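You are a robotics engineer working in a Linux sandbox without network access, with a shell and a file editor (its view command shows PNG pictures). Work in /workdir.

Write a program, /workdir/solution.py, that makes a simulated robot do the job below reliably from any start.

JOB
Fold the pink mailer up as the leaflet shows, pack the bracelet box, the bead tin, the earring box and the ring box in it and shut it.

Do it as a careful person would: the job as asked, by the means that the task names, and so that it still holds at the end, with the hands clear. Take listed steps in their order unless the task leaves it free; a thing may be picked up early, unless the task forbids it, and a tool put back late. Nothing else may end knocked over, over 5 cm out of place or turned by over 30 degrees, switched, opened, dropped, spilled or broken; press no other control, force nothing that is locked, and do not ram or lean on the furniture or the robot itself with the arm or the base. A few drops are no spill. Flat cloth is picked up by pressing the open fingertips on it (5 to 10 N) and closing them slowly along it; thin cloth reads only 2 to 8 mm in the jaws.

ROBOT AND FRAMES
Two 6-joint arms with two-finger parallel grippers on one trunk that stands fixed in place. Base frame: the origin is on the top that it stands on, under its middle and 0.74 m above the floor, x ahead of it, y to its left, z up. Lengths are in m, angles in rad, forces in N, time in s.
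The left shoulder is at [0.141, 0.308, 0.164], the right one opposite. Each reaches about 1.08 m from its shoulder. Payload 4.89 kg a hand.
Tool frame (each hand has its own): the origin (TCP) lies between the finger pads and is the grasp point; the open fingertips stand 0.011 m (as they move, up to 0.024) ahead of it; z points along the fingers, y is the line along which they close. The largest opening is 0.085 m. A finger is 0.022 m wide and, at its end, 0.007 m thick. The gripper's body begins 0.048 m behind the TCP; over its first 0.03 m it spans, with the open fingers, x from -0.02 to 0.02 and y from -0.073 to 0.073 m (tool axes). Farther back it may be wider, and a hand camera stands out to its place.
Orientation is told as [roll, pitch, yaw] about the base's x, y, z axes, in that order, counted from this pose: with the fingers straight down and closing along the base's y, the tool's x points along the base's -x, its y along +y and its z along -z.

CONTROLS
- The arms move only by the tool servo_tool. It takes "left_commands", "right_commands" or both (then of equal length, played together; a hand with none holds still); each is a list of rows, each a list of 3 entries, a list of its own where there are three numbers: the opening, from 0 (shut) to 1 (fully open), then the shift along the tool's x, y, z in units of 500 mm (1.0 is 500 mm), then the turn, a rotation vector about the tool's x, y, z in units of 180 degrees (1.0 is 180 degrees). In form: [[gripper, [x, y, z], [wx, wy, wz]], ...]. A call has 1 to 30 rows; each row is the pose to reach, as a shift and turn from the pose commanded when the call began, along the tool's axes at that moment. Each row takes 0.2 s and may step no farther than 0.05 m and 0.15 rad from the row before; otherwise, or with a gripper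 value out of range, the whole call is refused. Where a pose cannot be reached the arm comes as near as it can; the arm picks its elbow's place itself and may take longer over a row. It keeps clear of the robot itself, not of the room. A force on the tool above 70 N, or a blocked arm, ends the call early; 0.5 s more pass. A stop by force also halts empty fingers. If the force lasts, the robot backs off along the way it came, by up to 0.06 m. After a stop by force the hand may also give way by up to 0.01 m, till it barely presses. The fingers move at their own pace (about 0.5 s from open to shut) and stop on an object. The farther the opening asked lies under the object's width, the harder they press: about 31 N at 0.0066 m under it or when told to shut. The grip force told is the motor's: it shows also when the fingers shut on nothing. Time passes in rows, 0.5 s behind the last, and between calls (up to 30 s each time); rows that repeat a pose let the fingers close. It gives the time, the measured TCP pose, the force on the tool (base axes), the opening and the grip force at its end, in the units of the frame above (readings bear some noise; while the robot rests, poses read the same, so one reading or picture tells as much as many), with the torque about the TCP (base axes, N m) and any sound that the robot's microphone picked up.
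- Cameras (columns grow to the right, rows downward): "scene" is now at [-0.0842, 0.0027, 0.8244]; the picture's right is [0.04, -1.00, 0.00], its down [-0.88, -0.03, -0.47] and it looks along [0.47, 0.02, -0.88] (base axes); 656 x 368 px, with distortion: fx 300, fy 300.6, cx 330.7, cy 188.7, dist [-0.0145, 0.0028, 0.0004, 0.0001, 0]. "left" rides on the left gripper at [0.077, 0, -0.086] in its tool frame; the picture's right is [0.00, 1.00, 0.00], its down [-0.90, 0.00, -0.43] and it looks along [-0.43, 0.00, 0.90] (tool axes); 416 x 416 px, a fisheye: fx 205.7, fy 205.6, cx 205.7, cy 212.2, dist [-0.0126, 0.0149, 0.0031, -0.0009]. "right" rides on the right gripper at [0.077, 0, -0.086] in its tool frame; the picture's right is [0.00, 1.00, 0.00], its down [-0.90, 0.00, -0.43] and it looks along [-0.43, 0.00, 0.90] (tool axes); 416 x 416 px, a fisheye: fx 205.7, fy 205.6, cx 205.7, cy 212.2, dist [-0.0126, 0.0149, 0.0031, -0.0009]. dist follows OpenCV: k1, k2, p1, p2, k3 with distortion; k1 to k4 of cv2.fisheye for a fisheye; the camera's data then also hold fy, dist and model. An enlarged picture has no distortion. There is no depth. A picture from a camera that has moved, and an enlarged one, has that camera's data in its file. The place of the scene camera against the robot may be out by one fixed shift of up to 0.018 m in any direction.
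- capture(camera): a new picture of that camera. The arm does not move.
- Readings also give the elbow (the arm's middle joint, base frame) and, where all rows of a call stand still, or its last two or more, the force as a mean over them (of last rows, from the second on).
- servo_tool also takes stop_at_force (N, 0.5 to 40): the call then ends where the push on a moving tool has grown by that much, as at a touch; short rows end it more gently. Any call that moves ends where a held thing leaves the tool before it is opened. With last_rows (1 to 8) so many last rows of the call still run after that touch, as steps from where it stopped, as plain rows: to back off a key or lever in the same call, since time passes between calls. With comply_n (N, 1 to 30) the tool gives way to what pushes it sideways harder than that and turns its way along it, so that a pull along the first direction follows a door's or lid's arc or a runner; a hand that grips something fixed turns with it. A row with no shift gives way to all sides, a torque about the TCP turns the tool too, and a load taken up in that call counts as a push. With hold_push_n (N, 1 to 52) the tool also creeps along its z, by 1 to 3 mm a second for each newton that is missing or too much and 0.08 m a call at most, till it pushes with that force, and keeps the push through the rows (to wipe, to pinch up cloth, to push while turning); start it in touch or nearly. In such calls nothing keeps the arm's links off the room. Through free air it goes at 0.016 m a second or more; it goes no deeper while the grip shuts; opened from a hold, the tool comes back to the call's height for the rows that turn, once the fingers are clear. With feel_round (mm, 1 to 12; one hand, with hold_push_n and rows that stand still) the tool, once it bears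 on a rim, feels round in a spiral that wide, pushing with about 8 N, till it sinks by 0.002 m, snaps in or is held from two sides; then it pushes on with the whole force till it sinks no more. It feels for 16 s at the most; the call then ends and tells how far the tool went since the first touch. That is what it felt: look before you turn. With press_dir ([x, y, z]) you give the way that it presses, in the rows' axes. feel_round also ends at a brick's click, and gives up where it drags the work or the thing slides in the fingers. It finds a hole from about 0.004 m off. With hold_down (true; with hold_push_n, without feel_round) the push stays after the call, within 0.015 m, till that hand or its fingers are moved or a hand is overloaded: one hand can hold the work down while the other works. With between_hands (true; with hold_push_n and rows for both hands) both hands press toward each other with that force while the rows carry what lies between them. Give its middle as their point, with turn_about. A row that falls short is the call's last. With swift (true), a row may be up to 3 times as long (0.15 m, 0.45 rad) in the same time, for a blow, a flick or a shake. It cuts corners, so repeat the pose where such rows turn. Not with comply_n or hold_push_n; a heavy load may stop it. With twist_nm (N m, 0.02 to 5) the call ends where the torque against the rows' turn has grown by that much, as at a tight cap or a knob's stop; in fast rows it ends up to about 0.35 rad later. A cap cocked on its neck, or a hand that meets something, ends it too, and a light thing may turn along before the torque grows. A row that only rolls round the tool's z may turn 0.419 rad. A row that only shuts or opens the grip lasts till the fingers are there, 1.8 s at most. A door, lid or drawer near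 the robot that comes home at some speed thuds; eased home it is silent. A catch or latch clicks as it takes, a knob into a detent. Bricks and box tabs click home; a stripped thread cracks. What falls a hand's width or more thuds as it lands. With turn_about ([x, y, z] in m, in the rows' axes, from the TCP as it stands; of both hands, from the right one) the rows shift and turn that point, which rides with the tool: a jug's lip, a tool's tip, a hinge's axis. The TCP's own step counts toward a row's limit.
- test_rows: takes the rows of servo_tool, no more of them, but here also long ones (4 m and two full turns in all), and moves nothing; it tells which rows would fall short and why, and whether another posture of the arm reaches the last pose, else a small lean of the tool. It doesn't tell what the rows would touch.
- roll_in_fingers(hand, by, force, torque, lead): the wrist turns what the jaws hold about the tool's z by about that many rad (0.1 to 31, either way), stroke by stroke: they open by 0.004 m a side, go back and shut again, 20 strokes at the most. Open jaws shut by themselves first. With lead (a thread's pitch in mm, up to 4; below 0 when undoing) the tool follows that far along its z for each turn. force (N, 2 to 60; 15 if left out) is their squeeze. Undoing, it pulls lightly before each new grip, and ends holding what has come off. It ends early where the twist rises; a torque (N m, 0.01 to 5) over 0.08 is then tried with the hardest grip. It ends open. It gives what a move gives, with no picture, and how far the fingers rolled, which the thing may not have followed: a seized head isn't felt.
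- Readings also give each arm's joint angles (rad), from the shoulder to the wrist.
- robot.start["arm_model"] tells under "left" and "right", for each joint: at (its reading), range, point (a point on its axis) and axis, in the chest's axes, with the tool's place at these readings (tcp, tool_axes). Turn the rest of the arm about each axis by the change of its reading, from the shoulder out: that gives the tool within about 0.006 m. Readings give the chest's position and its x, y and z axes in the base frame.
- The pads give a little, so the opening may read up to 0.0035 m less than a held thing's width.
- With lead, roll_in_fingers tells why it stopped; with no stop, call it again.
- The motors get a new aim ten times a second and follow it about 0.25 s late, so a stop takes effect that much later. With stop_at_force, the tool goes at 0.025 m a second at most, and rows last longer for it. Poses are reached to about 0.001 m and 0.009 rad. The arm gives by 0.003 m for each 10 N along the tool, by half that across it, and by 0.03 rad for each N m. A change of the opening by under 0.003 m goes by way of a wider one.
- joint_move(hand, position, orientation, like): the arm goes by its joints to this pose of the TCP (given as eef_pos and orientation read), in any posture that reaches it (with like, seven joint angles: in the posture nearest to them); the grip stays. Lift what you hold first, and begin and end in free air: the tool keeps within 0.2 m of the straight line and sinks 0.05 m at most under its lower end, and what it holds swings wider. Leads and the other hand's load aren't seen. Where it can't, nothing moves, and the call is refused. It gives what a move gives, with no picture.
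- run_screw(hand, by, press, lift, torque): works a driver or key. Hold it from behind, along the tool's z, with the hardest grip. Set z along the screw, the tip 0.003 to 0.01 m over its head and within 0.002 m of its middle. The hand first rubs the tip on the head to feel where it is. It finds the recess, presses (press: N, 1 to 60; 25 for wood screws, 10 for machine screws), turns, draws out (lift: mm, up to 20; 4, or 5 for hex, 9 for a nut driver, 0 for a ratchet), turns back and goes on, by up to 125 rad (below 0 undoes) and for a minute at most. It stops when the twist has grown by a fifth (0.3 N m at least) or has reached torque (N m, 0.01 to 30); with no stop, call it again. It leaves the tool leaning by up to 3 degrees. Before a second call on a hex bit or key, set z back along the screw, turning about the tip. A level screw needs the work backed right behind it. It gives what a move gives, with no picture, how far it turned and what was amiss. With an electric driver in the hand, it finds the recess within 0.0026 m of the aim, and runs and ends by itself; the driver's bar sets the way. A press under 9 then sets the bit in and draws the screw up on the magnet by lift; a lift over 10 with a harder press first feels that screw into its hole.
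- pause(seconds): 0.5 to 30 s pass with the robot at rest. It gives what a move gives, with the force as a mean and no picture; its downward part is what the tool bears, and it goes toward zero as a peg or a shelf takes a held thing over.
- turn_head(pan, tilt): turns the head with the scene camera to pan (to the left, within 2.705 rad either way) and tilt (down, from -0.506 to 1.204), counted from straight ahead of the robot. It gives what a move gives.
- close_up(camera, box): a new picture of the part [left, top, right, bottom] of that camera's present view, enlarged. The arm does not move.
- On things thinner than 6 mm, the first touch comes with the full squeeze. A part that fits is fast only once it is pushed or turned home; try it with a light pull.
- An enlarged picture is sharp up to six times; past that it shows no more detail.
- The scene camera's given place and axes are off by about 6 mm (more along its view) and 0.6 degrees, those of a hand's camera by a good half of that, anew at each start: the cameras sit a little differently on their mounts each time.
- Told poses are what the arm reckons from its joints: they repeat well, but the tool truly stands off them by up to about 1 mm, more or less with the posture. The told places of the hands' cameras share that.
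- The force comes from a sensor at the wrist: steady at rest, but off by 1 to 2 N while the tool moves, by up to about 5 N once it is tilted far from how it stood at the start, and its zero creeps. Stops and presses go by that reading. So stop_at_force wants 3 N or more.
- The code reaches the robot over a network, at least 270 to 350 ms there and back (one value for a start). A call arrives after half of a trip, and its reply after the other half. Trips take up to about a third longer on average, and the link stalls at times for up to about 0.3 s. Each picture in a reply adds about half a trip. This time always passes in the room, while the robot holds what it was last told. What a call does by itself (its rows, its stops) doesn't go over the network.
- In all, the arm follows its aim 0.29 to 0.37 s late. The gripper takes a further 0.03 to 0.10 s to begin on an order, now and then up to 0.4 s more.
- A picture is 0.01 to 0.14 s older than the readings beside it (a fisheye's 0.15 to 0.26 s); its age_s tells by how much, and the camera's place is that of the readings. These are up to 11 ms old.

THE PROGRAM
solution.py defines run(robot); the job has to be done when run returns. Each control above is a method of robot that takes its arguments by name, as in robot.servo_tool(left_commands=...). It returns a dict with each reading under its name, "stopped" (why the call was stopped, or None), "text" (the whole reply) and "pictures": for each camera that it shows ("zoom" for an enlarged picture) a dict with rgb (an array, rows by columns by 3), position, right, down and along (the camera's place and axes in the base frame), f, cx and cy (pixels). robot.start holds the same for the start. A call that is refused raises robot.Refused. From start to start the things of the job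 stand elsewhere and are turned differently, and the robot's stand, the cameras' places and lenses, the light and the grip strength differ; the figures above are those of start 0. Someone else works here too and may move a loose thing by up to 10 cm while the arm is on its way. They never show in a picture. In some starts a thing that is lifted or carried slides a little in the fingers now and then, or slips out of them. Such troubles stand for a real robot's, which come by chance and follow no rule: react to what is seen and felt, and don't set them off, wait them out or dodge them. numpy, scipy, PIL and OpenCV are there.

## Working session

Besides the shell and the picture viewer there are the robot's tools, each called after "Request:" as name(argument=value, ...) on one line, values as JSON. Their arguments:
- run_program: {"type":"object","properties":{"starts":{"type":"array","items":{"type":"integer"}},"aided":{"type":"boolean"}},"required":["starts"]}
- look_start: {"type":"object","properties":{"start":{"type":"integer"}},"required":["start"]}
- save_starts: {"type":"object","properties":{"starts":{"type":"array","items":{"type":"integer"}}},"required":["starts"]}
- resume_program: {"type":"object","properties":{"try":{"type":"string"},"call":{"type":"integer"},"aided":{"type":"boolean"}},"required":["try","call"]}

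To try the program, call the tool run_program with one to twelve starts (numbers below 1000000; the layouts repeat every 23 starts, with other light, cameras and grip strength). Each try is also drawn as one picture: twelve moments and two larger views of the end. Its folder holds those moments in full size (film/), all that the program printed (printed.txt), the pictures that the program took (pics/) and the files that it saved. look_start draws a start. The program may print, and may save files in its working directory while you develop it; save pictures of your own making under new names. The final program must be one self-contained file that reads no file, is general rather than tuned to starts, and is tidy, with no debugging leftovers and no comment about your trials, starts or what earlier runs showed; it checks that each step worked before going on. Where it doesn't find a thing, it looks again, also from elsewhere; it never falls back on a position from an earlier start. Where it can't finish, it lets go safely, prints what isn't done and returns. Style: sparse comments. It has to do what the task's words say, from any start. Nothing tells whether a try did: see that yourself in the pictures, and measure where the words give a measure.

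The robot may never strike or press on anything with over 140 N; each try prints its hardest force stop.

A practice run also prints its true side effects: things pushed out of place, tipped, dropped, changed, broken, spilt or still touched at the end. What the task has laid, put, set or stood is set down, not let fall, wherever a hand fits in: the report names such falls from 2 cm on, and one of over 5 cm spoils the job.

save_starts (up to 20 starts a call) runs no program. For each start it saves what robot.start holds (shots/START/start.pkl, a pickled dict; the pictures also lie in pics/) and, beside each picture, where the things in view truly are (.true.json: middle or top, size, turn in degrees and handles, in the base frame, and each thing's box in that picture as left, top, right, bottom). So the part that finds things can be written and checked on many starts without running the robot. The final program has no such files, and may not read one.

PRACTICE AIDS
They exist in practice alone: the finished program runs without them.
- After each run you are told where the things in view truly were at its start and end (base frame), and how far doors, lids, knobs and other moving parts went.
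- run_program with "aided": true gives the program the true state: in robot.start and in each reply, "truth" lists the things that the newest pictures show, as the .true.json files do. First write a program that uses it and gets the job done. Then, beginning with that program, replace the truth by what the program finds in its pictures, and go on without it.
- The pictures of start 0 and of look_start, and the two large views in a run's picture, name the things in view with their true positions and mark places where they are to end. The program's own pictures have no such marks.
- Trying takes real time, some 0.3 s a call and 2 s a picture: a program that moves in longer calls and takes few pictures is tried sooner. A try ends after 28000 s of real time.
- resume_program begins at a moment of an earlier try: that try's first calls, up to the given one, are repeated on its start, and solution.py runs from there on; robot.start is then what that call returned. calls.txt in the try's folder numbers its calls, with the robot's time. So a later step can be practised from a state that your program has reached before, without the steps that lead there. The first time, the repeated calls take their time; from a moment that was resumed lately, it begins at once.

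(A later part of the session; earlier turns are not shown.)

```bash
cd /workdir; cat src/d_steps.py
```

```text
# What the hands do, in the mailer's frame. A flap's strokes are written with x pointing outward.

class Stroke:
    """Poses that are played in rows of the given length. The kind tells what is done besides.
    During: the part of the task's shapes that the card goes through meanwhile."""

    def __init__(self, step, poses, kind=None, during=(0, None)):
        self.step, self.poses, self.kind, self.during = step, poses, kind, during


class Way:
    """The strokes of one hand."""

    def __init__(self, *strokes):
        self.strokes = strokes
        self.poses = [p for stroke in strokes for p in stroke.poses]

    def mapped(self, change):
        return Way(*[Stroke(s.step, [change(p) for p in s.poses], s.kind, s.during) for s in self.strokes])

    def placed(self, place):
        return self.mapped(lambda p: p.placed(place))

    def mirrored(self, sx=1, sy=1):
        return self.mapped(lambda p: p.mirrored(sx, sy))


def face(x, z, lean, camera, opening=51, roll=0, yaw=0):
    """Fingers with their narrow sides toward the card, placed by the lower edge of those sides."""
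    R = ry(lean) @ rz(yaw) @ rx(roll)
    return Pose(np.array([x, 0, z]) + 11 * R[:, 0], R @ tool(camera), opening)


def against(point, normal, R, opening=0):
    """Fingers that touch a plane at this point, with the edge or corner that gets there first."""
    side = np.clip(8 * np.asarray(normal) @ R[:, :2], -1, 1)
    return Pose(point + R[:, :2] @ (side * (11, 7 + opening / 2)), R, opening)


def behind(crease, radius, angle, lean, camera, opening=51, aside=0, sway=0):
    """Fingers on the outside of a flap that stands at this angle."""
    return against((crease + radius * cos(angle), aside, radius * sin(angle)), (sin(angle), 0, -cos(angle)),
                   rx(-sway) @ tool(camera, lean, 0), opening)


def touching(x, y, z, R, opening=0):
    """Fingers with their lowest corner at the height z."""
    return Pose((x, y, z + np.abs(R[2, :2]) @ (11, 7 + opening / 2)), R, opening)


def catch(crease, length, camera, slack, raised):
    """One finger lifts the flap's edge by friction, the other gets under it, and both follow it up.
    A flap that is raised already is met from outside."""
    x = crease + length

    def walk(dx, roll, yaw):
        return face(x + dx + 30 * sin(abs(yaw)), 30 * sin(roll), 0, camera, 51, roll, yaw)

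    rise = []
    for height, lean in ((10, 3), (16, 9), (24, 15), (34, 21), (46, 25), (0.5 * length + 12, 25), (0.7 * length + 4, 25)):
        angle = np.degrees(np.arcsin(min(height, 0.7 * length + 4) / length))
        radius = length - 1.2 - slack * (angle / 45) ** 1.3
        rise.append(face(crease + radius * cos(angle) + 1.57 - 6 * sin(lean), radius * sin(angle) - 6 * cos(lean),
                         lean, camera, yaw=-3))
    lift = 2 * [walk(-1.2, 0, 3)] + [walk(-1.3, 3, 3)] + 2 * [walk(-1.5, 6, 3)] + [walk(-1.4, 6, 0)] + 2 * [walk(-1.5, 6, -3)]
    if raised:
        first = [Stroke(30, [rise[2].shifted(20).back(60), rise[2].shifted(20)], None, (0, 1)), Stroke(10, rise[2:5], None, (0, 2))]
    else:
        first = [Stroke(40, [walk(-14, 0, 3).at(60), walk(-14, 0, 3).at(5)], None, (0, 1)), Stroke(10, lift + rise[:5], 'edge', (0, 2))]
    return first + [Stroke(14, rise[5:], None, (1, 4))]


FRONT_OVER, BACK_OVER = 148, 149


def front_way(x, lean, camera, raised):
    swing = [behind(56, 48, a, lean, camera) for a in (62, 90, 118, 134, FRONT_OVER)]
    return Way(*catch(56, 61.7, camera, 0, raised), Stroke(10, swing, 'set'),
               Stroke(25, [face(50, 56, 25, camera), face(72, 100, 25, camera)])).placed((x, 0, -90))


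def back_way(x, camera, lean, raised):
    """Lifts the lid by its edge, slides down behind it and presses the wall over. The other hand bends the lid back."""
    def at(*poses):
        return [behind(56, r, a, lean, camera, aside=np.clip(x, -25, 25) - x) for r, a in poses]

    swing = [behind(56, r, a, 25, camera) for r, a in ((214, 58), (212, 72), (212, 86), (205, 93))]
    return Way(*catch(56, 228.6, camera, 6, raised), Stroke(20, swing[:2], None, (3, 6)), Stroke(25, swing[2:], None, (5, 7)),
               Stroke(20, at((150, 99), (48, 104)), None, (6, 7)), Stroke(10, at((48, 120)), None, (6, 8)),
               Stroke(4, at((48, 126), (46, BACK_OVER)), 'set', (7, 9)),
               Stroke(20, at((50, 100), (85, 38), (140, 26)), None, (9, 10))).placed((np.clip(x, -25, 25), 0, 90))


def ear_way(camera, first, last, end):
    """For the right back ear. The hand leans one way at first, to pass the wing, and another at last."""
    a, b = (Pose((0, 0, 0), tool(camera, *lean)) for lean in (first, last))

    def tip(x, y, u=0):
        return a.toward(b, u).shifted(x, y, 15)

    return Way(Stroke(30, [tip(160, 88).back(60), tip(160, 88), tip(126, 86)]),
               Stroke(12, [tip(119, 55), tip(104, 25, 0.4), tip(78, 17, 0.8), tip(54, end, 1)], 'set'),
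               Stroke(20, [tip(70, 26, 1).back(25), tip(70, 26, 1).back(90)]))


def outer_way(camera, raised):
    return Way(*catch(85.8, 129.9, camera, 14, raised), Stroke(14, [behind(85.8, 108, a, 25, camera) for a in (60, 76, 92)]),
               Stroke(25, [behind(85.8, r, a, 25, camera) for r, a in ((110, 72), (150, 66))]))


def jaw(x, z, opening, lean, camera):
    """Jaws across the side wall, placed by the inner finger's tip."""
    return Pose(np.array([x, 0, z]) + opening / 2 * ry(lean) @ X, tool(camera, lean, 0), opening)


def inner_way(camera, sagging):
    """The jaws close from an inward lean, so that the inner pad lifts the tabs along the floor to their slots.
    They then push down and ease their grip till they slide, which drags the tabs home.
    A sagging front wall is pushed upright first, or its ear would be in the way."""
    upright = [Pose((50, y, z), tool(camera), 50) for y, z in ((-95, 120), (-95, 45), (-67, 45), (-67, 45), (-80, 60), (-80, 120))]
    shut = Pose((83.3, 0, 24), tool(camera))
    closing = [jaw(*a, camera) for a in ((52, 32, 44, -12), (56.5, 22, 38, -12), (66, 22, 26, -8.5), (73.5, 22, 16, -4), (78.5, 22, 9, -1))]
    return Way(*[Stroke(20, upright + [jaw(238, 115, 50, 25, camera)])] if sagging else (),
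               Stroke(25, [jaw(x, z, 50, 25, camera) for x, z in ((238, 105), (212, 62), (165, 58))]),
               Stroke(15, [jaw(x, z, 50, 25, camera) for x, z in ((120, 80), (95, 92))]),
               Stroke(10, [jaw(72, 92, 50, 25, camera), jaw(50, 72, 42, 25, camera)]),
               Stroke(8, [jaw(52, 50, 36, 15, camera)]), Stroke(4, closing + 3 * [shut]),
               Stroke(3, [shut.at(9)] + 4 * [shut.at(9).opened(3.2)]),
               Stroke(20, 2 * [shut.opened(40).at(20)], 'locked'), Stroke(30, [shut.opened(40).at(100)]))


HINGE = np.array([0, 56, 62.9])
LID, HELD_LID = 109.6, -10


def on_lid(lid, along, tuck=0, beyond=0):
    """A point on the middle line of the lid or its tuck. The lid is upright at 0 and shut at 90."""
    return HINGE + along * rx(lid) @ Z + beyond * rx(lid + tuck) @ Z


def wing_way(camera, lean):
    """One finger sweeps the wing round to the front, then the jaws squeeze it against the lid."""
    def at(x, front, rear):
        tip = HINGE + (x, -(front + rear) / 2, 70)
        return Pose(tip, tool(camera, lean, 0), front - rear).turned(rx(HELD_LID), HINGE)

    return Way(Stroke(30, [at(122, -30, -40).back(70), at(122, -30, -40), at(122, -18, -30)]),
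               Stroke(10, [at(118, 10, -20), at(106, 30, -20), at(88, 38, -20), at(70, 38, -20), at(60, 32, -16)]),
               Stroke(8, [at(60, 15, -8)] + 3 * [at(60, 4, -3)]),
               Stroke(25, [at(64, 30, -14), at(100, 45, -14).back(20), at(100, 45, -14).back(80)]))


def tuck_way(lid, camera, x, aside):
    """Takes the tuck loosely between the jaws and bends it forward while the lid goes back."""
    def at(lid, tuck, opening, beyond=13):
        return Pose(on_lid(lid, LID, tuck, beyond) + x * X, rx(lid + tuck) @ tool(camera, aside, 0), opening)

    return Way(Stroke(25, [at(lid, 0, 60, 85), at(lid, 0, 60)]), Stroke(12, [at(lid, 0, 5)]),
               Stroke(10, [at(lid + u * (-55 - lid), 95 * u, 5) for u in np.linspace(0, 1, 6)[1:]]),
               Stroke(20, [at(-45, 70, 30), at(-40, 62, 40, 90)]))


def lid_way(lid, camera):
    """The front finger swings the lid forward and runs on over the tuck. The jaws then steer the corner home."""
    def push(lid, lean, off=0):
        return against(on_lid(lid, 95) + (0.85 + off) * rx(lid) @ Y, rx(lid) @ Y, rx(lean) @ tool(camera), 40)

    def astride(lid, tuck, lean, grip=38, opening=None):
        front, normal, across = on_lid(lid, LID, tuck, grip) + 0.85 * rx(lid + tuck) @ Y, rx(lid) @ Y, rx(lean) @ Y
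        opening = opening or ((HINGE - front) @ normal + 0.85) / (across @ normal)
        return Pose(front + opening / 2 * across, rx(lean) @ tool(camera), opening)

    def heel(lid, along, lean, opening):
        return Pose(on_lid(lid, along) + 0.85 * rx(lid) @ Y - opening / 2 * rx(lean) @ Y, rx(lean) @ tool(camera), opening)

    swing = [push(a, np.interp(a, (-20, 0, 20, 44), (-25, -20, -12, 0))) for a in (lid + 10, 0, 20) if lid < a < 44] + [push(44, 0)]
    first = push(lid, np.interp(lid, (-20, 44), (-30, 0)), 35)
    return Way(Stroke(30, [first.back(70), first]), Stroke(12, swing),
               Stroke(8, [astride(42, 50, 0, 0, 40), astride(40, 62, 0, 38, 45)]),
               Stroke(5, [astride(40, 85, 3, 38, 56), astride(41, 116, 8, 38, 43), astride(54, 116, 18, 38, 43),
                          astride(68, 112, 24, 35, 43)]),
               Stroke(6, [heel(73, 80, 12, 43), heel(82, 80, 0, 43), heel(92, 80, 0, 43)], 'set'),
               Stroke(25, [heel(90, 80, 0, 43).shifted(z=75)]))


class Thing:
    """Something to pack: its width between the jaws, length and height, and its spot in the box.
    at: its x, y, yaw and the height of its foot, while it is known to lie outside."""

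    def __init__(self, name, size, spot, tilt, symmetry):
        self.name, self.size, self.spot, self.tilt, self.symmetry = name, size, np.array(spot), tilt, symmetry
        self.grip, self.round = size[2] - (10 if tilt else 14), symmetry < 90
        circle = [(cos(a), sin(a)) for a in range(0, 360, 18)]
        self.outline = np.array(circle if self.round else rectangle(-1, 1, -1, 1)) * size[:2] / 2
        self.at, self.packed = None, False

    def points(self):
        return to_base(level(filled(self.outline, 10), self.at[3] + self.size[2] - 3), self.at)

    def picks(self, pitch):
        x, y, yaw, z = self.at
        return [Pose((x, y, z + self.grip), rz(yaw + turn) @ rx(pitch) @ tool(-90), self.size[0] + 18)
                for turn in range(0, 360, self.symmetry)]

    def put(self, pitch):
        """The lower things go in tilted, which keeps the finger's heel over the side wall."""
        tip = self.spot + self.size[0] / 2 * sin(abs(self.tilt)) * Z + self.grip * ry(self.tilt) @ Z
        return Pose(tip, ry(self.tilt) @ rx(pitch) @ tool(-90), self.size[0] - 7)


def goods():
    return [Thing('bracelet box', (47, 77, 20), (-38, 0, 1.7), 10, 180), Thing('bead tin', (56, 56, 22), (33, 0, 1.7), -10, 30),
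            Thing('earring box', (52, 52, 22), (-33, 0, 21.7), 0, 90), Thing('ring box', (42, 42, 21), (33, 0, 23.7), 0, 90)]


def shove_way(camera, lean, by):
    """Pushes the flat mailer to its left, at the back ear, which is in line with its weight."""
    def tip(x, z):
        return touching(x, 67, z, tool(camera, lean, 90))

    return Way(Stroke(40, [tip(115, 5).back(70), tip(115, 5)]),
               Stroke(8, [tip(148, 0), tip(142 - by, 0)], 'table'), Stroke(30, [tip(146 - by, 1), tip(146 - by, 5).back(70)]))


class Press:
    """The other hand holds the base down."""
    push = 22

    def __init__(self, x, y, camera, lean, toward, side=1):
        self.pose = touching(x, y, 0, tool(camera, lean, toward)).mirrored(side)
        self.poses = [self.pose, self.pose.back(95)]


class Brace:
    """The other hand stands on a back ear and draws the back wall upright by it."""

    def __init__(self, camera, lean, toward, side):
        self.R, self.side = tool(camera, lean, toward), side
        self.poses = [self.at(92, -4), self.at(72, 0).back(55)]

    def at(self, wall, above):
        y, z = 56 + 58.6 * cos(wall) - 20 * sin(wall), 0.9 + 58.6 * sin(wall) + 20 * cos(wall)
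        return touching(83.5, y, z + above, self.R).mirrored(self.side)


class Rest:
    """The other hand stands with both fingertips on a side wall."""
    push = 16

    def __init__(self, lean, side):
        R = tool(0, lean, 0)
        self.pose = Pose((86.7, -8, 63.7) + 7.5 * ry(lean) @ X, R, 50).mirrored(side)
        self.poses = [self.pose, self.pose.back(60)]


class Clamp:
    """The other hand has the lid and its tuck between the fingers, near a corner."""

    def __init__(self, lid, camera, side):
        self.upright = Pose(HINGE + (52, 0, 99), tool(camera, 20, 0)).mirrored(side)
        self.open = self.at(lid).opened(64).back(6)
        self.poses = [self.at(HELD_LID), self.open.back(75)]

    def at(self, lid):
        return self.upright.turned(rx(lid), HINGE)


class Pinch:
    """A hand has the front wall upright between its fingers."""

    def __init__(self, x, camera, lean):
        self.pose = Pose((x, -56, 29), tool(camera, lean, 0))
        self.poses = [self.pose, self.pose.opened(34).back(70)]


GRIPS = [Pinch(x, camera, lean) for camera in (0, 180) for x, lean in ((0, 0), (30, 7), (-30, -7), (45, 22), (-45, -22))]


class Task:
    """A piece of work: the ways to do it, the other hand's holds, the shapes that the card takes and is left in.
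    It is done when the first crease of the shape after has that share of its angle."""

    def __init__(self, name, ways, holds, shapes, after, share=0.65):
        self.name, self.ways, self.holds, self.shapes, self.after = name, ways, holds, shapes, after
        self.crease = next(iter(after))
        self.least = share * after[self.crease]

    def done(self, shape):
        return shape.get(self.crease, 0) >= self.least


class Packing:
    def __init__(self, thing):
        self.name, self.thing, self.after = thing.name, thing, {}

    def done(self, shape):
        return self.thing.packed


def locked(shape, side):
    return ('tabs', side) in shape


def wall_tasks(shape):
    behind_front = [Press(x, 34, *a) for x in (0, 45, -45)
                    for a in ((90, 22, 90), (90, 6, 90), (30, 25, 60), (150, 25, 120), (-90, 26, 90), (90, 25, 30), (90, 25, 150))]
    before_back = [Press(x, y, -90, lean, toward) for x in (0, 35, -35)
                   for y, lean, toward in ((-11, 20, -90), (-8, 24, -60), (-8, 24, -120), (-14, 17, -45), (-14, 17, -135))]
    fronts = [front_way(x, lean, camera, shape.get('front', 0) > 30).mirrored(s)
              for x, lean in ((0, 25), (50, 25), (-50, 25), (50, 15), (-50, 15)) for camera in (0, 180) for s in (1, -1)]
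    backs = [back_way(x, camera, lean, shape.get('back', 0) > 14).mirrored(s)
             for x in (0, 25, -25, 45, -45) for camera, lean in ((0, 34), (180, 44)) for s in (1, -1)]
    lids = [{'back': a} for a in (12, 28, 45, 62, 82, 104)] + [{'back': a, 'lid': 100 - a} for a in (126, 150)]
    return [Task('front wall', fronts, behind_front, [{'front': a} for a in (12, 28, 45, 90, 140)], {'front': 88}),
            Task('back wall', backs, before_back, lids + [{'back': 88, 'lid': -32}], {'back': 80, 'lid': -32})]


def side_tasks(shape, s):
    side = 'right ' if s > 0 else 'left '
    aside = [Pinch(-45 * s, camera, -22 * s) for camera in (0, 180)] + [Pinch(-30 * s, camera, 0) for camera in (0, 180)]
    aside += [Press(-25, -3, 180, 15, 180, s), Press(-15, 0, -135, 20, -150, s)]
    backs = [ear_way(*a, 28).mirrored(s) for a in ((-45, (38, 0), (25, -50)), (-90, (48, 0), (18, -40)))]
    fronts = [ear_way(camera, (lean, 0), (lean, 0), 23).mirrored(s, -1) for lean in (18, 32) for camera in (90, -90)]
    outers = [outer_way(camera, shape.get(('outer', s), 0) > 18).mirrored(s) for camera in (0, 180)]
    steady = aside[:4] + [Rest(22, -s)] if locked(shape, -s) else [Brace(0, 12, -45, -s), Brace(-40, 18, -45, -s)]
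    inner = inner_way(-90, not locked(shape, -s) and 0 < shape.get('front', 0) < 85).mirrored(s)
    rolled = {(part, s): 90 for part in ('tabs', 'inner', 'top', 'outer', 'front ear', 'back ear')}
    return [Task(side + 'back ear', backs, aside, [{('back ear', s): -20}], {('back ear', s): 87}, 0.55),
            Task(side + 'front ear', fronts, aside, [{('front ear', s): -20}], {('front ear', s): 87}, 0.55),
            Task(side + 'outer wall', outers, aside, [{('outer', s): a} for a in (15, 40, 65, 90)], {('outer', s): 46}, 0.6),
            Task(side + 'inner wall', [inner], steady, [{('outer', s): 90}], {**rolled, 'front': 90, 'back': 90})]


def lid_angle(shape):
    """How far the lid leans forward, seen from where its hinge is in the finished box."""
    end = outlines({**shape, 'back': max(shape.get('back', 0), 86)})['lid'][2] - HINGE
    return atan2(-end[1], end[2])


def closing_tasks(lid, things):
    pinches = [Pinch(45 * s, camera, 22 * s) for s in (1, -1) for camera in (0, 180)]
    rests = [Rest(22, s) for s in (1, -1)]
    wings = [Task(side + ' wing', [wing_way(camera, 40).mirrored(s) for camera in (0, 180)], [Clamp(lid, camera, -s) for camera in (0, 180)],
                  [{'back': 90, 'lid': HELD_LID, ('wing', s): a} for a in (0, 90)], {('wing', s): 90, 'lid': -23})
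             for side, s in (('right', 1), ('left', -1))]
    tucks = [tuck_way(lid, camera, x, 0.6 * x) for x in (0, 25, -25) for camera in (0, 180)]
    tuck = Task('tuck', tucks, rests + pinches, [{'lid': -50, 'tuck': 90}], {'tuck': 45, 'lid': -30}, 0.55)
    shut = Task('lid', [lid_way(lid, camera) for camera in (0, 180)], rests, [{'lid': 0}, {'lid': 45}], {'lid': 90, 'tuck': 90}, 0.92)
    return wings + [tuck] + [Packing(thing) for thing in things] + [shut]


def open_steps(shape, things):
    """What is still to do, in the leaflet's order. The order within a step is free."""
    (front, back), right, left = wall_tasks(shape), side_tasks(shape, 1), side_tasks(shape, -1)
    closing = closing_tasks(lid_angle(shape), things)
    steps = [[front], [back], right[:2] + left[:2], [left[2], right[2]], [left[3], right[3]], closing[:2]]
    steps = [[task for task in step if not task.done(shape)] for step in steps + [[task] for task in closing[2:]]]
    return [step for step in steps if step]
```

```bash
cd /workdir; cat src/h_job.py; cat dev/x.py
```

```text
# The job.

SETTING_TIME = 9
TRIES = 5


class Job(Eyes):
    def __init__(self, robot):
        super().__init__(robot)
        self.task, self.busy = None, []

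    def hold_down(self, hand, hold):
        pose = hold.pose.placed(self.place)
        self.move(hand, [pose.back(7)])
        self.move(hand, [pose.back(-1)], 5)
        self.call('servo_tool', hold_push_n=hold.push, hold_down=True, **{hand + '_commands': 5 * [[pose.opening / 85, [0] * 3, [0] * 3]]})
        self.aim[hand] = self.pose(hand).opened(pose.opening)
        if np.linalg.norm(self.aim[hand].tip - pose.tip) > 7:
            raise Failed('the %s hand finds nothing to hold down' % hand)

    def brace(self, hand, hold):
        wall = min(self.shape['back'], 88)
        self.move(hand, [hold.at(wall, 4).placed(self.place)], 25)
        poses = [hold.at(wall + u * (92 - wall), -1 - 3 * u * u) for u in np.linspace(0, 1, 5)]
        self.move(hand, [p.placed(self.place) for p in poses], 3)

    def grip(self, hand, pose, what, width, step):
        self.move(hand, 3 * [pose], step)
        if not -2.5 < self.pose(hand).opening - width < 3.3:
            raise Failed('the %s hand missed the %s' % (hand, what))

    def take_wall(self, hand, grip):
        astride = grip.pose.opened(34).shifted(y=-40 * cos(self.shape['front'])).placed(self.place)
        self.move(hand, [astride.back(45), astride], 25)
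        self.grip(hand, grip.pose.placed(self.place), 'front wall', CARD + 1.3, 10)

    def take_lid(self, hand, hold):
        lid = lid_angle(self.shape)
        self.move(hand, [hold.at(lid).opened(64).back(6).placed(self.place)], 25)
        self.grip(hand, hold.at(lid).placed(self.place), 'lid', CARD + 1.3, 10)
        self.move(hand, [hold.at(a).placed(self.place) for a in np.linspace(lid, HELD_LID, 6)], 10)

    def let_go(self, hand, hold):
        if isinstance(hold, (Press, Rest)):
            pose = hold.pose.placed(self.place)
            self.move(hand, [pose.back(5), hold.poses[1].placed(self.place)])
        elif isinstance(hold, Brace):
            self.move(hand, [self.aim[hand].back(8), self.aim[hand].back(60)])
        elif isinstance(hold, Clamp):
            self.move(hand, 2 * [self.aim[hand].opened(64)], 25)
            self.move(hand, [self.aim[hand].back(85)], 25)
        else:
            self.move(hand, 2 * [self.aim[hand].opened(30)], 30)
            self.move(hand, [self.aim[hand].back(70)], 30)

    def feel_table(self, hand):
        """Presses on the flat card under the fingers. Returns how much higher the table is than the arm reckons."""
        touch = touching(*self.aim[hand].tip[:2], 0, self.aim[hand].R, self.aim[hand].opening)
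        self.move(hand, 2 * [touch.shifted(z=-1)], 10)
        return self.pose(hand).tip[2] - touch.tip[2] - CARD + 0.2

    def feel_edge(self, hand, touch):
        """How far a flat flap's edge lies from where the pose touch expects it."""
        out = (touch.tip - self.aim[hand].tip) * (1, 1, 0)
        out /= np.linalg.norm(out)
        z = self.feel_table(hand) + 0.3
        for start in (4, 10):
            outside = touch.shifted(*((1.2 + start) * out))
            self.move(hand, [self.aim[hand].at(6), outside.at(6), outside.at(4), outside.at(4)], 20)
            free = self.force(hand)
            self.move(hand, 2 * [outside.at(z)])
            if self.pose(hand).tip[2] < z + 0.9:
                break
        for d in np.arange(start - 1, -8, -1):
            z += 0.25 * (self.force(hand)[2] - free[2] > 1)
            self.move(hand, [touch.shifted(*((1.2 + d) * out)).at(z)])
            force = self.force(hand) - free
            push = force @ out - max(force[2], 0)
            if push > np.interp(d, (1, 3), (1.6, 2.6)):
                return (d + push / 4) * out + z * Z
        raise Failed('felt no edge')

    def follow(self, hand, strokes, repeats=2, clicks=0):
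        """Plays the strokes. Returns how many clicks were heard."""
        offset = np.zeros(3)
        for i, stroke in enumerate(strokes):
            if stroke.kind == 'edge':
                offset = self.feel_edge(hand, stroke.poses[0])
            elif stroke.kind == 'table':
                offset = (self.feel_table(hand) + 0.1) * Z
                self.move(hand, [self.aim[hand].shifted(z=7), stroke.poses[0].shifted(z=6)], 20)
            clicks += self.move(hand, [p.shifted(*offset) for p in stroke.poses], stroke.step).count('click')
            if stroke.kind == 'set':
                self.call('pause', seconds=SETTING_TIME)
            elif stroke.kind == 'locked' and clicks < 2 and repeats:
                self.move(hand, [self.aim[hand].at(45)], 15)
                return self.follow(hand, strokes[i - 3:], repeats - 1, clicks)
        return clicks

    def perform(self, task, hand, way, hold):
        helper = OTHER[hand]
        held, above = (p.placed(self.place) for p in hold.poses)
        first = way.poses[0].placed(self.place)
        self.reach(helper, above, [held])
        if not self.travel(hand, first, self.obstacles()):
            self.reach(hand, first)
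            if not self.travel(helper, above, self.obstacles()):
                raise Failed('no free way for both arms')
        if not self.confirm(HANDS):
            raise Moved('the mailer has moved')
        self.busy = HANDS
        if isinstance(hold, (Press, Rest)):
            self.hold_down(helper, hold)
        elif isinstance(hold, Brace):
            self.brace(helper, hold)
        elif isinstance(hold, Clamp):
            self.take_lid(helper, hold)
        else:
            self.take_wall(helper, hold)
        if self.follow(hand, way.placed(self.place).strokes) and task.crease not in CREASES:
            self.shape.update(task.after)
        self.let_go(helper, hold)

    def carry(self, hand, grip, path):
        """Slides the mailer along the path by its front wall."""
        along = [grip.pose.placed(place) for place in path]
        self.reach(hand, along[0].opened(34).back(70), along, path)
        if not self.confirm([hand]):
            raise Moved('the mailer has moved')
        self.busy = [hand]
        self.take_wall(hand, grip)
        self.move(hand, [p.shifted(z=3) for p in [self.aim[hand]] + along[1:]] + along[-1:], 30, 6)
        self.place = path[-1]
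        self.let_go(hand, grip)

    def shove(self, hand, way, goal):
        self.reach(hand, way.poses[0].placed(self.place), way.placed(self.place).poses)
        if not self.confirm([hand]):
            raise Moved('the mailer has moved')
        self.busy = [hand]
        self.follow(hand, way.placed(self.place).strokes)
        self.place = goal

    def set_down(self, hand, thing, pose, spare):
        """Lowers the held thing till it bears and lets it go. False if that is too far above the pose."""
        self.move(hand, [pose.at(LIFTED), pose.at(85)], 25)
        for force in (4, 10):
            self.move(hand, [pose.shifted(z=-3)], 5, stop_at_force=force)
            if self.aim[hand].tip[2] < pose.tip[2] + spare:
                self.move(hand, 3 * [self.aim[hand].opened(thing.size[0] + 8)], 20)
                self.load = None
                self.move(hand, [self.aim[hand].back(16), self.aim[hand].back(30).at(LIFTED)], 25)
                return True
        self.move(hand, [pose.at(LIFTED)], 25)
        return False

    def pack(self, thing, hand, pick, pitch):
        put, seen = thing.put(pitch), thing.at
        self.reach(hand, pick.at(LIFTED), [pick, put.placed(self.place), put.placed(self.place).at(LIFTED)])
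        if not self.spot(thing, self.view(hand), seen[None]):
            raise Failed('the %s is no longer to be seen' % thing.name)
        if np.abs(thing.at - seen)[:2].max() > 15 or not thing.round and abs(wrap(thing.at[2] - seen[2], thing.symmetry)) > 20:
            raise Failed('the %s has moved' % thing.name)
        pick = max(thing.picks(pitch), key=lambda p: np.sum(p.R * pick.R))
        self.busy = [hand]
        self.move(hand, [pick.at(70), pick.shifted(z=thing.size[2])])
        self.move(hand, [pick], 10, stop_at_force=8)
        thing.at = None
        self.planner.update()
        if self.aim[hand].tip[2] > pick.tip[2] + 4:
            raise Failed('the fingers do not get round the ' + thing.name)
        pick = pick.opened(put.opening)
        self.grip(hand, pick, thing.name, thing.size[0] - 1.5, 20)
        self.load = hand, thing, pick
        self.move(hand, [pick.at(LIFTED)], 25)
        self.busy = []
        self.reach(hand, put.placed(self.place).at(LIFTED))
        if self.pose(hand).opening < thing.size[0] - 5:
            self.load = None
            raise Failed('the %s slipped from the fingers' % thing.name)
        if not self.confirm([hand]):
            raise Moved('the mailer has moved')
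        thing.packed = self.set_down(hand, thing, put.placed(self.place), 58 - thing.spot[2] - thing.size[2])
        if not thing.packed:
            raise Failed('the %s does not go in' % thing.name)

    def leave_in_box(self, thing):
        """A thing that has slipped into the box stays where no fingers fit round it. The others go beside and on it."""
        x, y, _ = to_local([*thing.at[:2], 0], self.place)
        if x * thing.spot[0] < 0 and not any(other.packed for other in self.things):
            for other in self.things:
                other.spot[0], other.tilt = -other.spot[0], -other.tilt
        thing.spot[:2], thing.at, thing.packed = (x, y), None, True
        self.planner.update()

    def back_off(self):
        """Frees the hands from whatever they were at. A held thing goes back where it came from."""
        if self.load:
            hand, thing, pick = self.load
            self.reach(hand, pick.at(LIFTED))
            self.set_down(hand, thing, pick, 60)
        for hand in self.busy:
            self.aim[hand] = self.pose(hand)
            if self.reply[hand + '_grasp_force'] > 5 and self.aim[hand].opening > 0.5:
                self.move(hand, 2 * [self.aim[hand].opened(min(self.aim[hand].opening + 20, 85))], 20)
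            self.move(hand, [self.aim[hand].back(np.clip(100 - self.aim[hand].tip[2], 20, 80))], 15)
        self.busy = []

    def make_room(self, steps):
        self.planner.handicap.clear()
        if self.shape.get('front', 0) > 45:
            for leg in self.planner.new_place(steps, self.shape, self.place) or ():
                self.carry(*leg)
                self.busy = []
                self.locate()
        elif shove := self.planner.shove(steps[0][0], self.shape, self.place):
            self.shove(*shove)
            self.busy = []
            self.locate()

    def choose(self, step):
        """The first task of the step that has room where the mailer lies, else the one with most: (room, task, choice)."""
        options = []
        for task in step:
            room, choice = self.planner.rate(task, self.shape, self.place[None])
            options.append((room[0], task, choice[0]))
            if room[0] >= 2:
                break
        return max(options, key=lambda option: option[0])

    def advance(self, steps):
        """Has one go at the next task."""
        self.find_things()
        room, task, choice = self.choose(steps[0])
        if isinstance(task, Packing) and self.in_box(task.thing.at) and room < -8:
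            return self.leave_in_box(task.thing)
        for enough in (2, -3):
            if room < enough:
                self.make_room(steps)
                steps = open_steps(self.shape, self.things)
                room, task, choice = self.choose(steps[0])
        if room < -15:
            raise Failed('no room for the ' + task.name)
        self.planner.tried(task, choice)
        if isinstance(task, Packing):
            self.pack(task.thing, *choice)
        else:
            self.task = task
            self.perform(task, *choice)
        self.busy = []

    def begin(self):
        self.call('turn_head', pan=0, tilt=1.2)
        self.play({hand: in_steps([self.aim[hand], self.aim[hand].at(380)], 40) for hand in HANDS})
        self.survey([{}])
        self.calibrate()

    def persist(self, action, *arguments):
        for left in (2, 1, 0):
            try:
                return action(*arguments)
            except (Failed, self.robot.Refused) as trouble:
                if not left:
                    raise
                print('Once more:', trouble)

    def work(self):
        self.persist(self.begin)
        tries = collections.Counter()
        while steps := open_steps(self.shape, self.things):
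            name, self.task = ', '.join(task.name for task in steps[0]), None
            tries[name] += 1
            if tries[name] > TRIES:
                raise Failed('the %s would not go' % name)
            try:
                self.advance(steps)
            except (Failed, self.robot.Refused) as trouble:
                print('Trying again:', trouble)
                self.persist(self.back_off)
                if isinstance(trouble, Moved):
                    self.task = None
                    self.persist(self.survey, [self.shape])
            self.persist(self.locate, self.task)


def run(robot):
    job = Job(robot)
    try:
        job.work()
        print('The mailer is folded, packed and shut.')
    except (Failed, robot.Refused) as trouble:
        print('Stopped: %s. Not done: %s.' % (trouble, ', '.join(t.name for step in open_steps(job.shape, job.things) for t in step)))
    with contextlib.suppress(Failed, robot.Refused):
        job.back_off()
        job.park_both()

# ---- practice harness
import time, pickle, sys, traceback, os, copy
LOG=open('log.txt','w')
def log(*a): print(*a,file=LOG,flush=True)
np.set_printoptions(precision=1,suppress=True,linewidth=200)
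RESUME=None
GUARD=True
NAMES={'front wall':'front','back wall':'back','lid':'lid','tuck flap':'tuck'}
for _n,_s in (('right',1),('left',-1)):
    for _a,_b in (('front ear','front ear'),('back ear','back ear'),('lid wing','wing'),('outer wall','outer'),('wall top','top'),('inner wall','inner')): NAMES[_n+' '+_a]=(_b,_s)
def short(n): return n[0] if isinstance(n,str) else 'rl'[n[1]<0]+''.join(w[0] for w in n[0].split())
def shown(shape): return ' '.join('%s=%.0f'%(short(n),v) for n,v in shape.items())
def record(kind,**data):
    with open('records.pkl','ab') as f: pickle.dump((kind,data),f)
_print=print
def print(*a,**k):
    if 'file' in k: _print(*a,**k)
    else: _print(*a); _print('PRINT',*a,file=LOG,flush=True)
FITS=[]
_Fit=Fit
class Fit(_Fit):
    def __init__(s,views,name,*a):
        _Fit.__init__(s,views,name,*a)
        if name=='mailer': FITS[:]=FITS[-3:]+[s]
class Bot(Job):
    hook=None
    def __init__(s,robot):
        s.n=0; s.T={}; s.angles={}; s.said={}; s.seen={}; s.t0=time.time(); s.c0=time.process_time(); s.texts=[]; s.moved=HANDS; s.last={}; s.age={}; s.touched=0
        Job.__init__(s,robot); s.note(robot.start)
        if RESUME:
            st=pickle.loads(RESUME)
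            for k in KEPT: setattr(s,k,st[k])
            s.aim={h:Pose(*v) for h,v in st['aim'].items()}
            for t,(at,packed) in zip(s.things,st['things']): t.at,t.packed=at,packed
            s.planner=Planner(st['clutter'].astype(float),s.table,s.things); s.note(robot.start)
    @property
    def mounts(s): return {n:c.mount for n,c in s.cameras.items()}
    @mounts.setter
    def mounts(s,m):
        for n,c in s.cameras.items(): c.mount=m[n]
    @property
    def gains(s): return {n:c.gain for n,c in s.cameras.items()}
    @gains.setter
    def gains(s,m):
        for n,c in s.cameras.items(): c.gain=m[n]
    def keep(s):
        st={k:copy.deepcopy(getattr(s,k)) for k in KEPT}
        record('state',**st,aim={h:(p.tip,p.R,p.opening) for h,p in s.aim.items()},things=[(t.at,t.packed) for t in s.things],clutter=s.planner.clutter.astype(np.float16))
    def call(s,c,**kw):
        try: r=Job.call(s,c,**kw)
        except s.robot.Refused as e: log('REFUSED',c,e); s.n+=1; raise
        s.n+=1; s.note(r); s.texts.append(r['text'] if c not in('capture','close_up') else ''); return r
    def note(s,r):
        s.seen={t['name']:t for t in r.get('truth',[])}; s.T.update(s.seen)
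        for n,t in s.seen.items():
            if 'now' in t and n[12:] in NAMES: s.angles[NAMES[n[12:]]]=t['now']; s.age[NAMES[n[12:]]]=s.n
            if 'centre' in t and not n.startswith('pink mailer '):
                c=np.array(t['centre'])*1e3
                if n in s.last and np.linalg.norm(c-s.last[n])>8 and n!='pink mailer': log('    TRUTH moved',n,s.last[n],'->',c,t.get('yaw'),t.get('tilt'))
                if n not in s.last or np.linalg.norm(c-s.last[n])>8: s.last[n]=c
    def true(s,name='pink mailer'): m=s.T[name]; return np.array([m['centre'][0]*1000,m['centre'][1]*1000,m['yaw']])
    def off(s):
        if 'pink mailer' not in s.T or s.place is None: return np.zeros(4)
        return np.append(to_local(np.array(s.T['pink mailer']['centre'])*1000,s.place),wrap(s.true()[2]-s.place[2]))
    def stamp(s): return '%d t%.0f/%.0f/%.0f'%(s.n,s.reply['clock'],time.time()-s.t0,time.process_time()-s.c0)
    def play(s,paths,**kw):
        f=sys._getframe(1)
        while f.f_code.co_name in('move','play'): f=f.f_back
        s.moved=list(paths)
        try: return Job.play(s,paths,**kw)
        finally:
            s.show(f.f_code.co_name)
            if f.f_code.co_name!='travel': s.touched=s.n
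    @property
    def fresh(s): return {n:v for n,v in s.angles.items() if s.age.get(n,-1)>=s.touched}
    def show(s,tag=''):
        place=s.place if s.place is not None else np.zeros(3); off=''
        if 'pink mailer' in s.T: off='[%.0f %.0f %.0f %.0f]%s'%(*s.off(),s.T['pink mailer'].get('tilt') or '')
        ch={n:v for n,v in s.angles.items() if abs(v-s.said.get(n,0))>1.5}; s.said.update(ch)
        odd=[l for l in dict.fromkeys('\n'.join(s.texts).split('\n')) if l and not l.startswith(('clock','left_','right_','chest','head','left joints','right joints','stops so'))]; s.texts=[]
        log(' ',s.stamp(),tag,off,shown(ch),
            '|',*['%s%s F%s w%.0f'%(h[0],np.round(s.pose(h).seen_from(place).tip,1),np.round(s.force(h)@rz(place[2]),1),s.pose(h).opening) for h in s.moved])
        for l in odd: log('    >',l[:190])
        if s.hook: s.hook(tag)
    def view(s,camera,around=None):
        v=Job.view(s,camera,around); v.n=s.n
        record('view',n=s.n,camera=camera,zoom=around is not None,picture={k:x for k,x in v.picture.items() if k!='rgb'},mounts=s.mounts,gains=s.gains,
               aim={h:(p.tip,p.R,p.opening) for h,p in s.aim.items()},truth=copy.deepcopy(s.T),seen=list(s.seen),angles=dict(s.angles),clock=s.reply['clock'],
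               screens=s.screens(),clutter=None if s.planner is None else s.planner.points.astype(np.float16),by=sys._getframe(1).f_code.co_name,place=s.place,shape=dict(s.shape))
        return v
    def map_table(s):
        try: Job.map_table(s)
        except Failed as e:
            log('VISION BAD map',e)
            if not GUARD or not s.T: raise
        bad=False
        for name,key,sym in (('order tray','tray',180),('mailer leaflet','leaflet',360)):
            got=getattr(s,key)
            if name not in s.T: log('  map',key,got); continue
            d=np.full(3,999.) if got is None else got-s.true(name); d[2]=wrap(d[2],sym); log('  map',key,got,'error',d)
            if np.abs(d*(1,1,3)).max()>25:
                log('VISION BAD',key)
                if GUARD: setattr(s,key,s.true(name)); bad=True
        if bad: s.planner=Planner(np.vstack([to_base(TRAY_POINTS,s.tray),to_base(BOARD,s.leaflet),find_heaps(s.scene,s.table)]),s.table,s.things)
    def judged(s,tag,prior,task=None):
        f=FITS and max(FITS[-(3 if task and task.after and tag=='locate' else 1):],key=lambda f:f.merit)
        wrong={n:s.shape.get(n,0)-v for n,v in s.fresh.items() if abs(s.shape.get(n,0)-v)>5}
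        log(tag.upper(),s.stamp(),'place',s.place,'error',s.off()[[0,1,3]],'views',[(v.camera.name[0],v.n) for v in s.views],
            *(('met',f.met.round(),'missed',f.missed.round(),'doubt',f.doubt[:3]) if f else ()),'| wrong',shown(wrong),'| true',shown({n:v for n,v in s.fresh.items() if abs(v)>3}))
        record('fit',tag=tag,n=s.n,views=[v.n for v in s.views],prior=prior,task=task and (task.name,task.after),place=s.place,shape=dict(s.shape),truth=copy.deepcopy(s.T),angles=dict(s.angles),fresh=s.fresh)
    def calibrate(s):
        prior=(s.place,dict(s.shape))
        try: Job.calibrate(s)
        finally: s.judged('calibrate',prior); log('  mounts',s.mounts)
    def confirm(s,hands):
        prior=(s.place,dict(s.shape)); ok=Job.confirm(s,hands); s.judged('confirm',prior)
        if not ok: log('  confirm: NO')
        if GUARD and s.T:
            if not ok and np.abs(s.off()[[0,1,3]]).max()<6: log('VISION BAD confirm'); ok=True
            if ok: s.guard()
        return ok
    def guard(s,task=None):
        if np.abs(s.off()[[0,1,3]]*(1,1,1.5)).max()>3.5: log('VISION BAD place'); s.place=s.true()
        for n,v in s.fresh.items():
            if abs(s.shape.get(n,0)-v)>15 and not locked(s.shape,side_of(n)): log('VISION BAD angle',n); s.shape[n]=v
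    def locate(s,task=None):
        prior=(s.place,dict(s.shape))
        try: Job.locate(s,task)
        except Failed as e:
            log('VISION BAD locate',e)
            if not (GUARD and s.T): raise
        finally: s.judged('locate',prior,task)
        if GUARD and s.T: s.guard(task)
        s.keep()
    def spot(s,thing,view,near):
        ok=Job.spot(s,thing,view,near)
        if thing.name in s.T:
            d=np.full(4,999.) if not ok else thing.at-true_thing(s.T,thing); d[2]=0 if thing.round else wrap(d[2],thing.symmetry); log('  spot',view.camera.name,view.n,thing.name,thing.at,'error',d)
            if np.abs(d).max()>6:
                log('VISION BAD thing')
                if GUARD: thing.at=true_thing(s.T,thing); s.planner.update(); ok=True
        else: log('  spot',view.camera.name,view.n,thing.name,thing.at)
        return ok
    def choose(s,step):
        room,t,c=r=Job.choose(s,step)
        log('CHOOSE',s.stamp(),t.name,'room %.0f'%room,c and ((c[0],c[2]) if isinstance(t,Packing) else (c[0],t.ways.index(c[1]),t.holds.index(c[2]),type(c[2]).__name__)))
        return r
    def carry(s,hand,grip,path):
        log('CARRY',s.stamp(),hand,GRIPS.index(grip),len(path),path[0],'->',path[-1]); return Job.carry(s,hand,grip,path)
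    def shove(s,hand,way,goal):
        log('SHOVE',s.stamp(),hand,s.place,'->',goal); return Job.shove(s,hand,way,goal)
    def begin(s):
        if RESUME: s.scene=s.view('scene'); s.views=[]; s.locate()
        else: Job.begin(s); s.keep()
    def do(s,h,poses,step=40,**kw): return s.move(h,[p.placed(s.place) for p in poses],step,**kw)
    def here(s,h): return s.aim[h].seen_from(s.place)
KEPT=('n','T','angles','shape','place','mounts','gains','table','tray','leaflet')
def script(b):
    b.work(); print('The mailer is folded, packed and shut.')
def run(robot,hook=None):
    b=Bot(robot); b.hook=hook
    try: script(b)
    except (Failed,robot.Refused) as e: print('FAILED',e)
    except Exception: print(traceback.format_exc())
    log('END',b.stamp())
    with contextlib.suppress(Failed,robot.Refused):
        if b.planner: b.back_off(); b.park_both()
```

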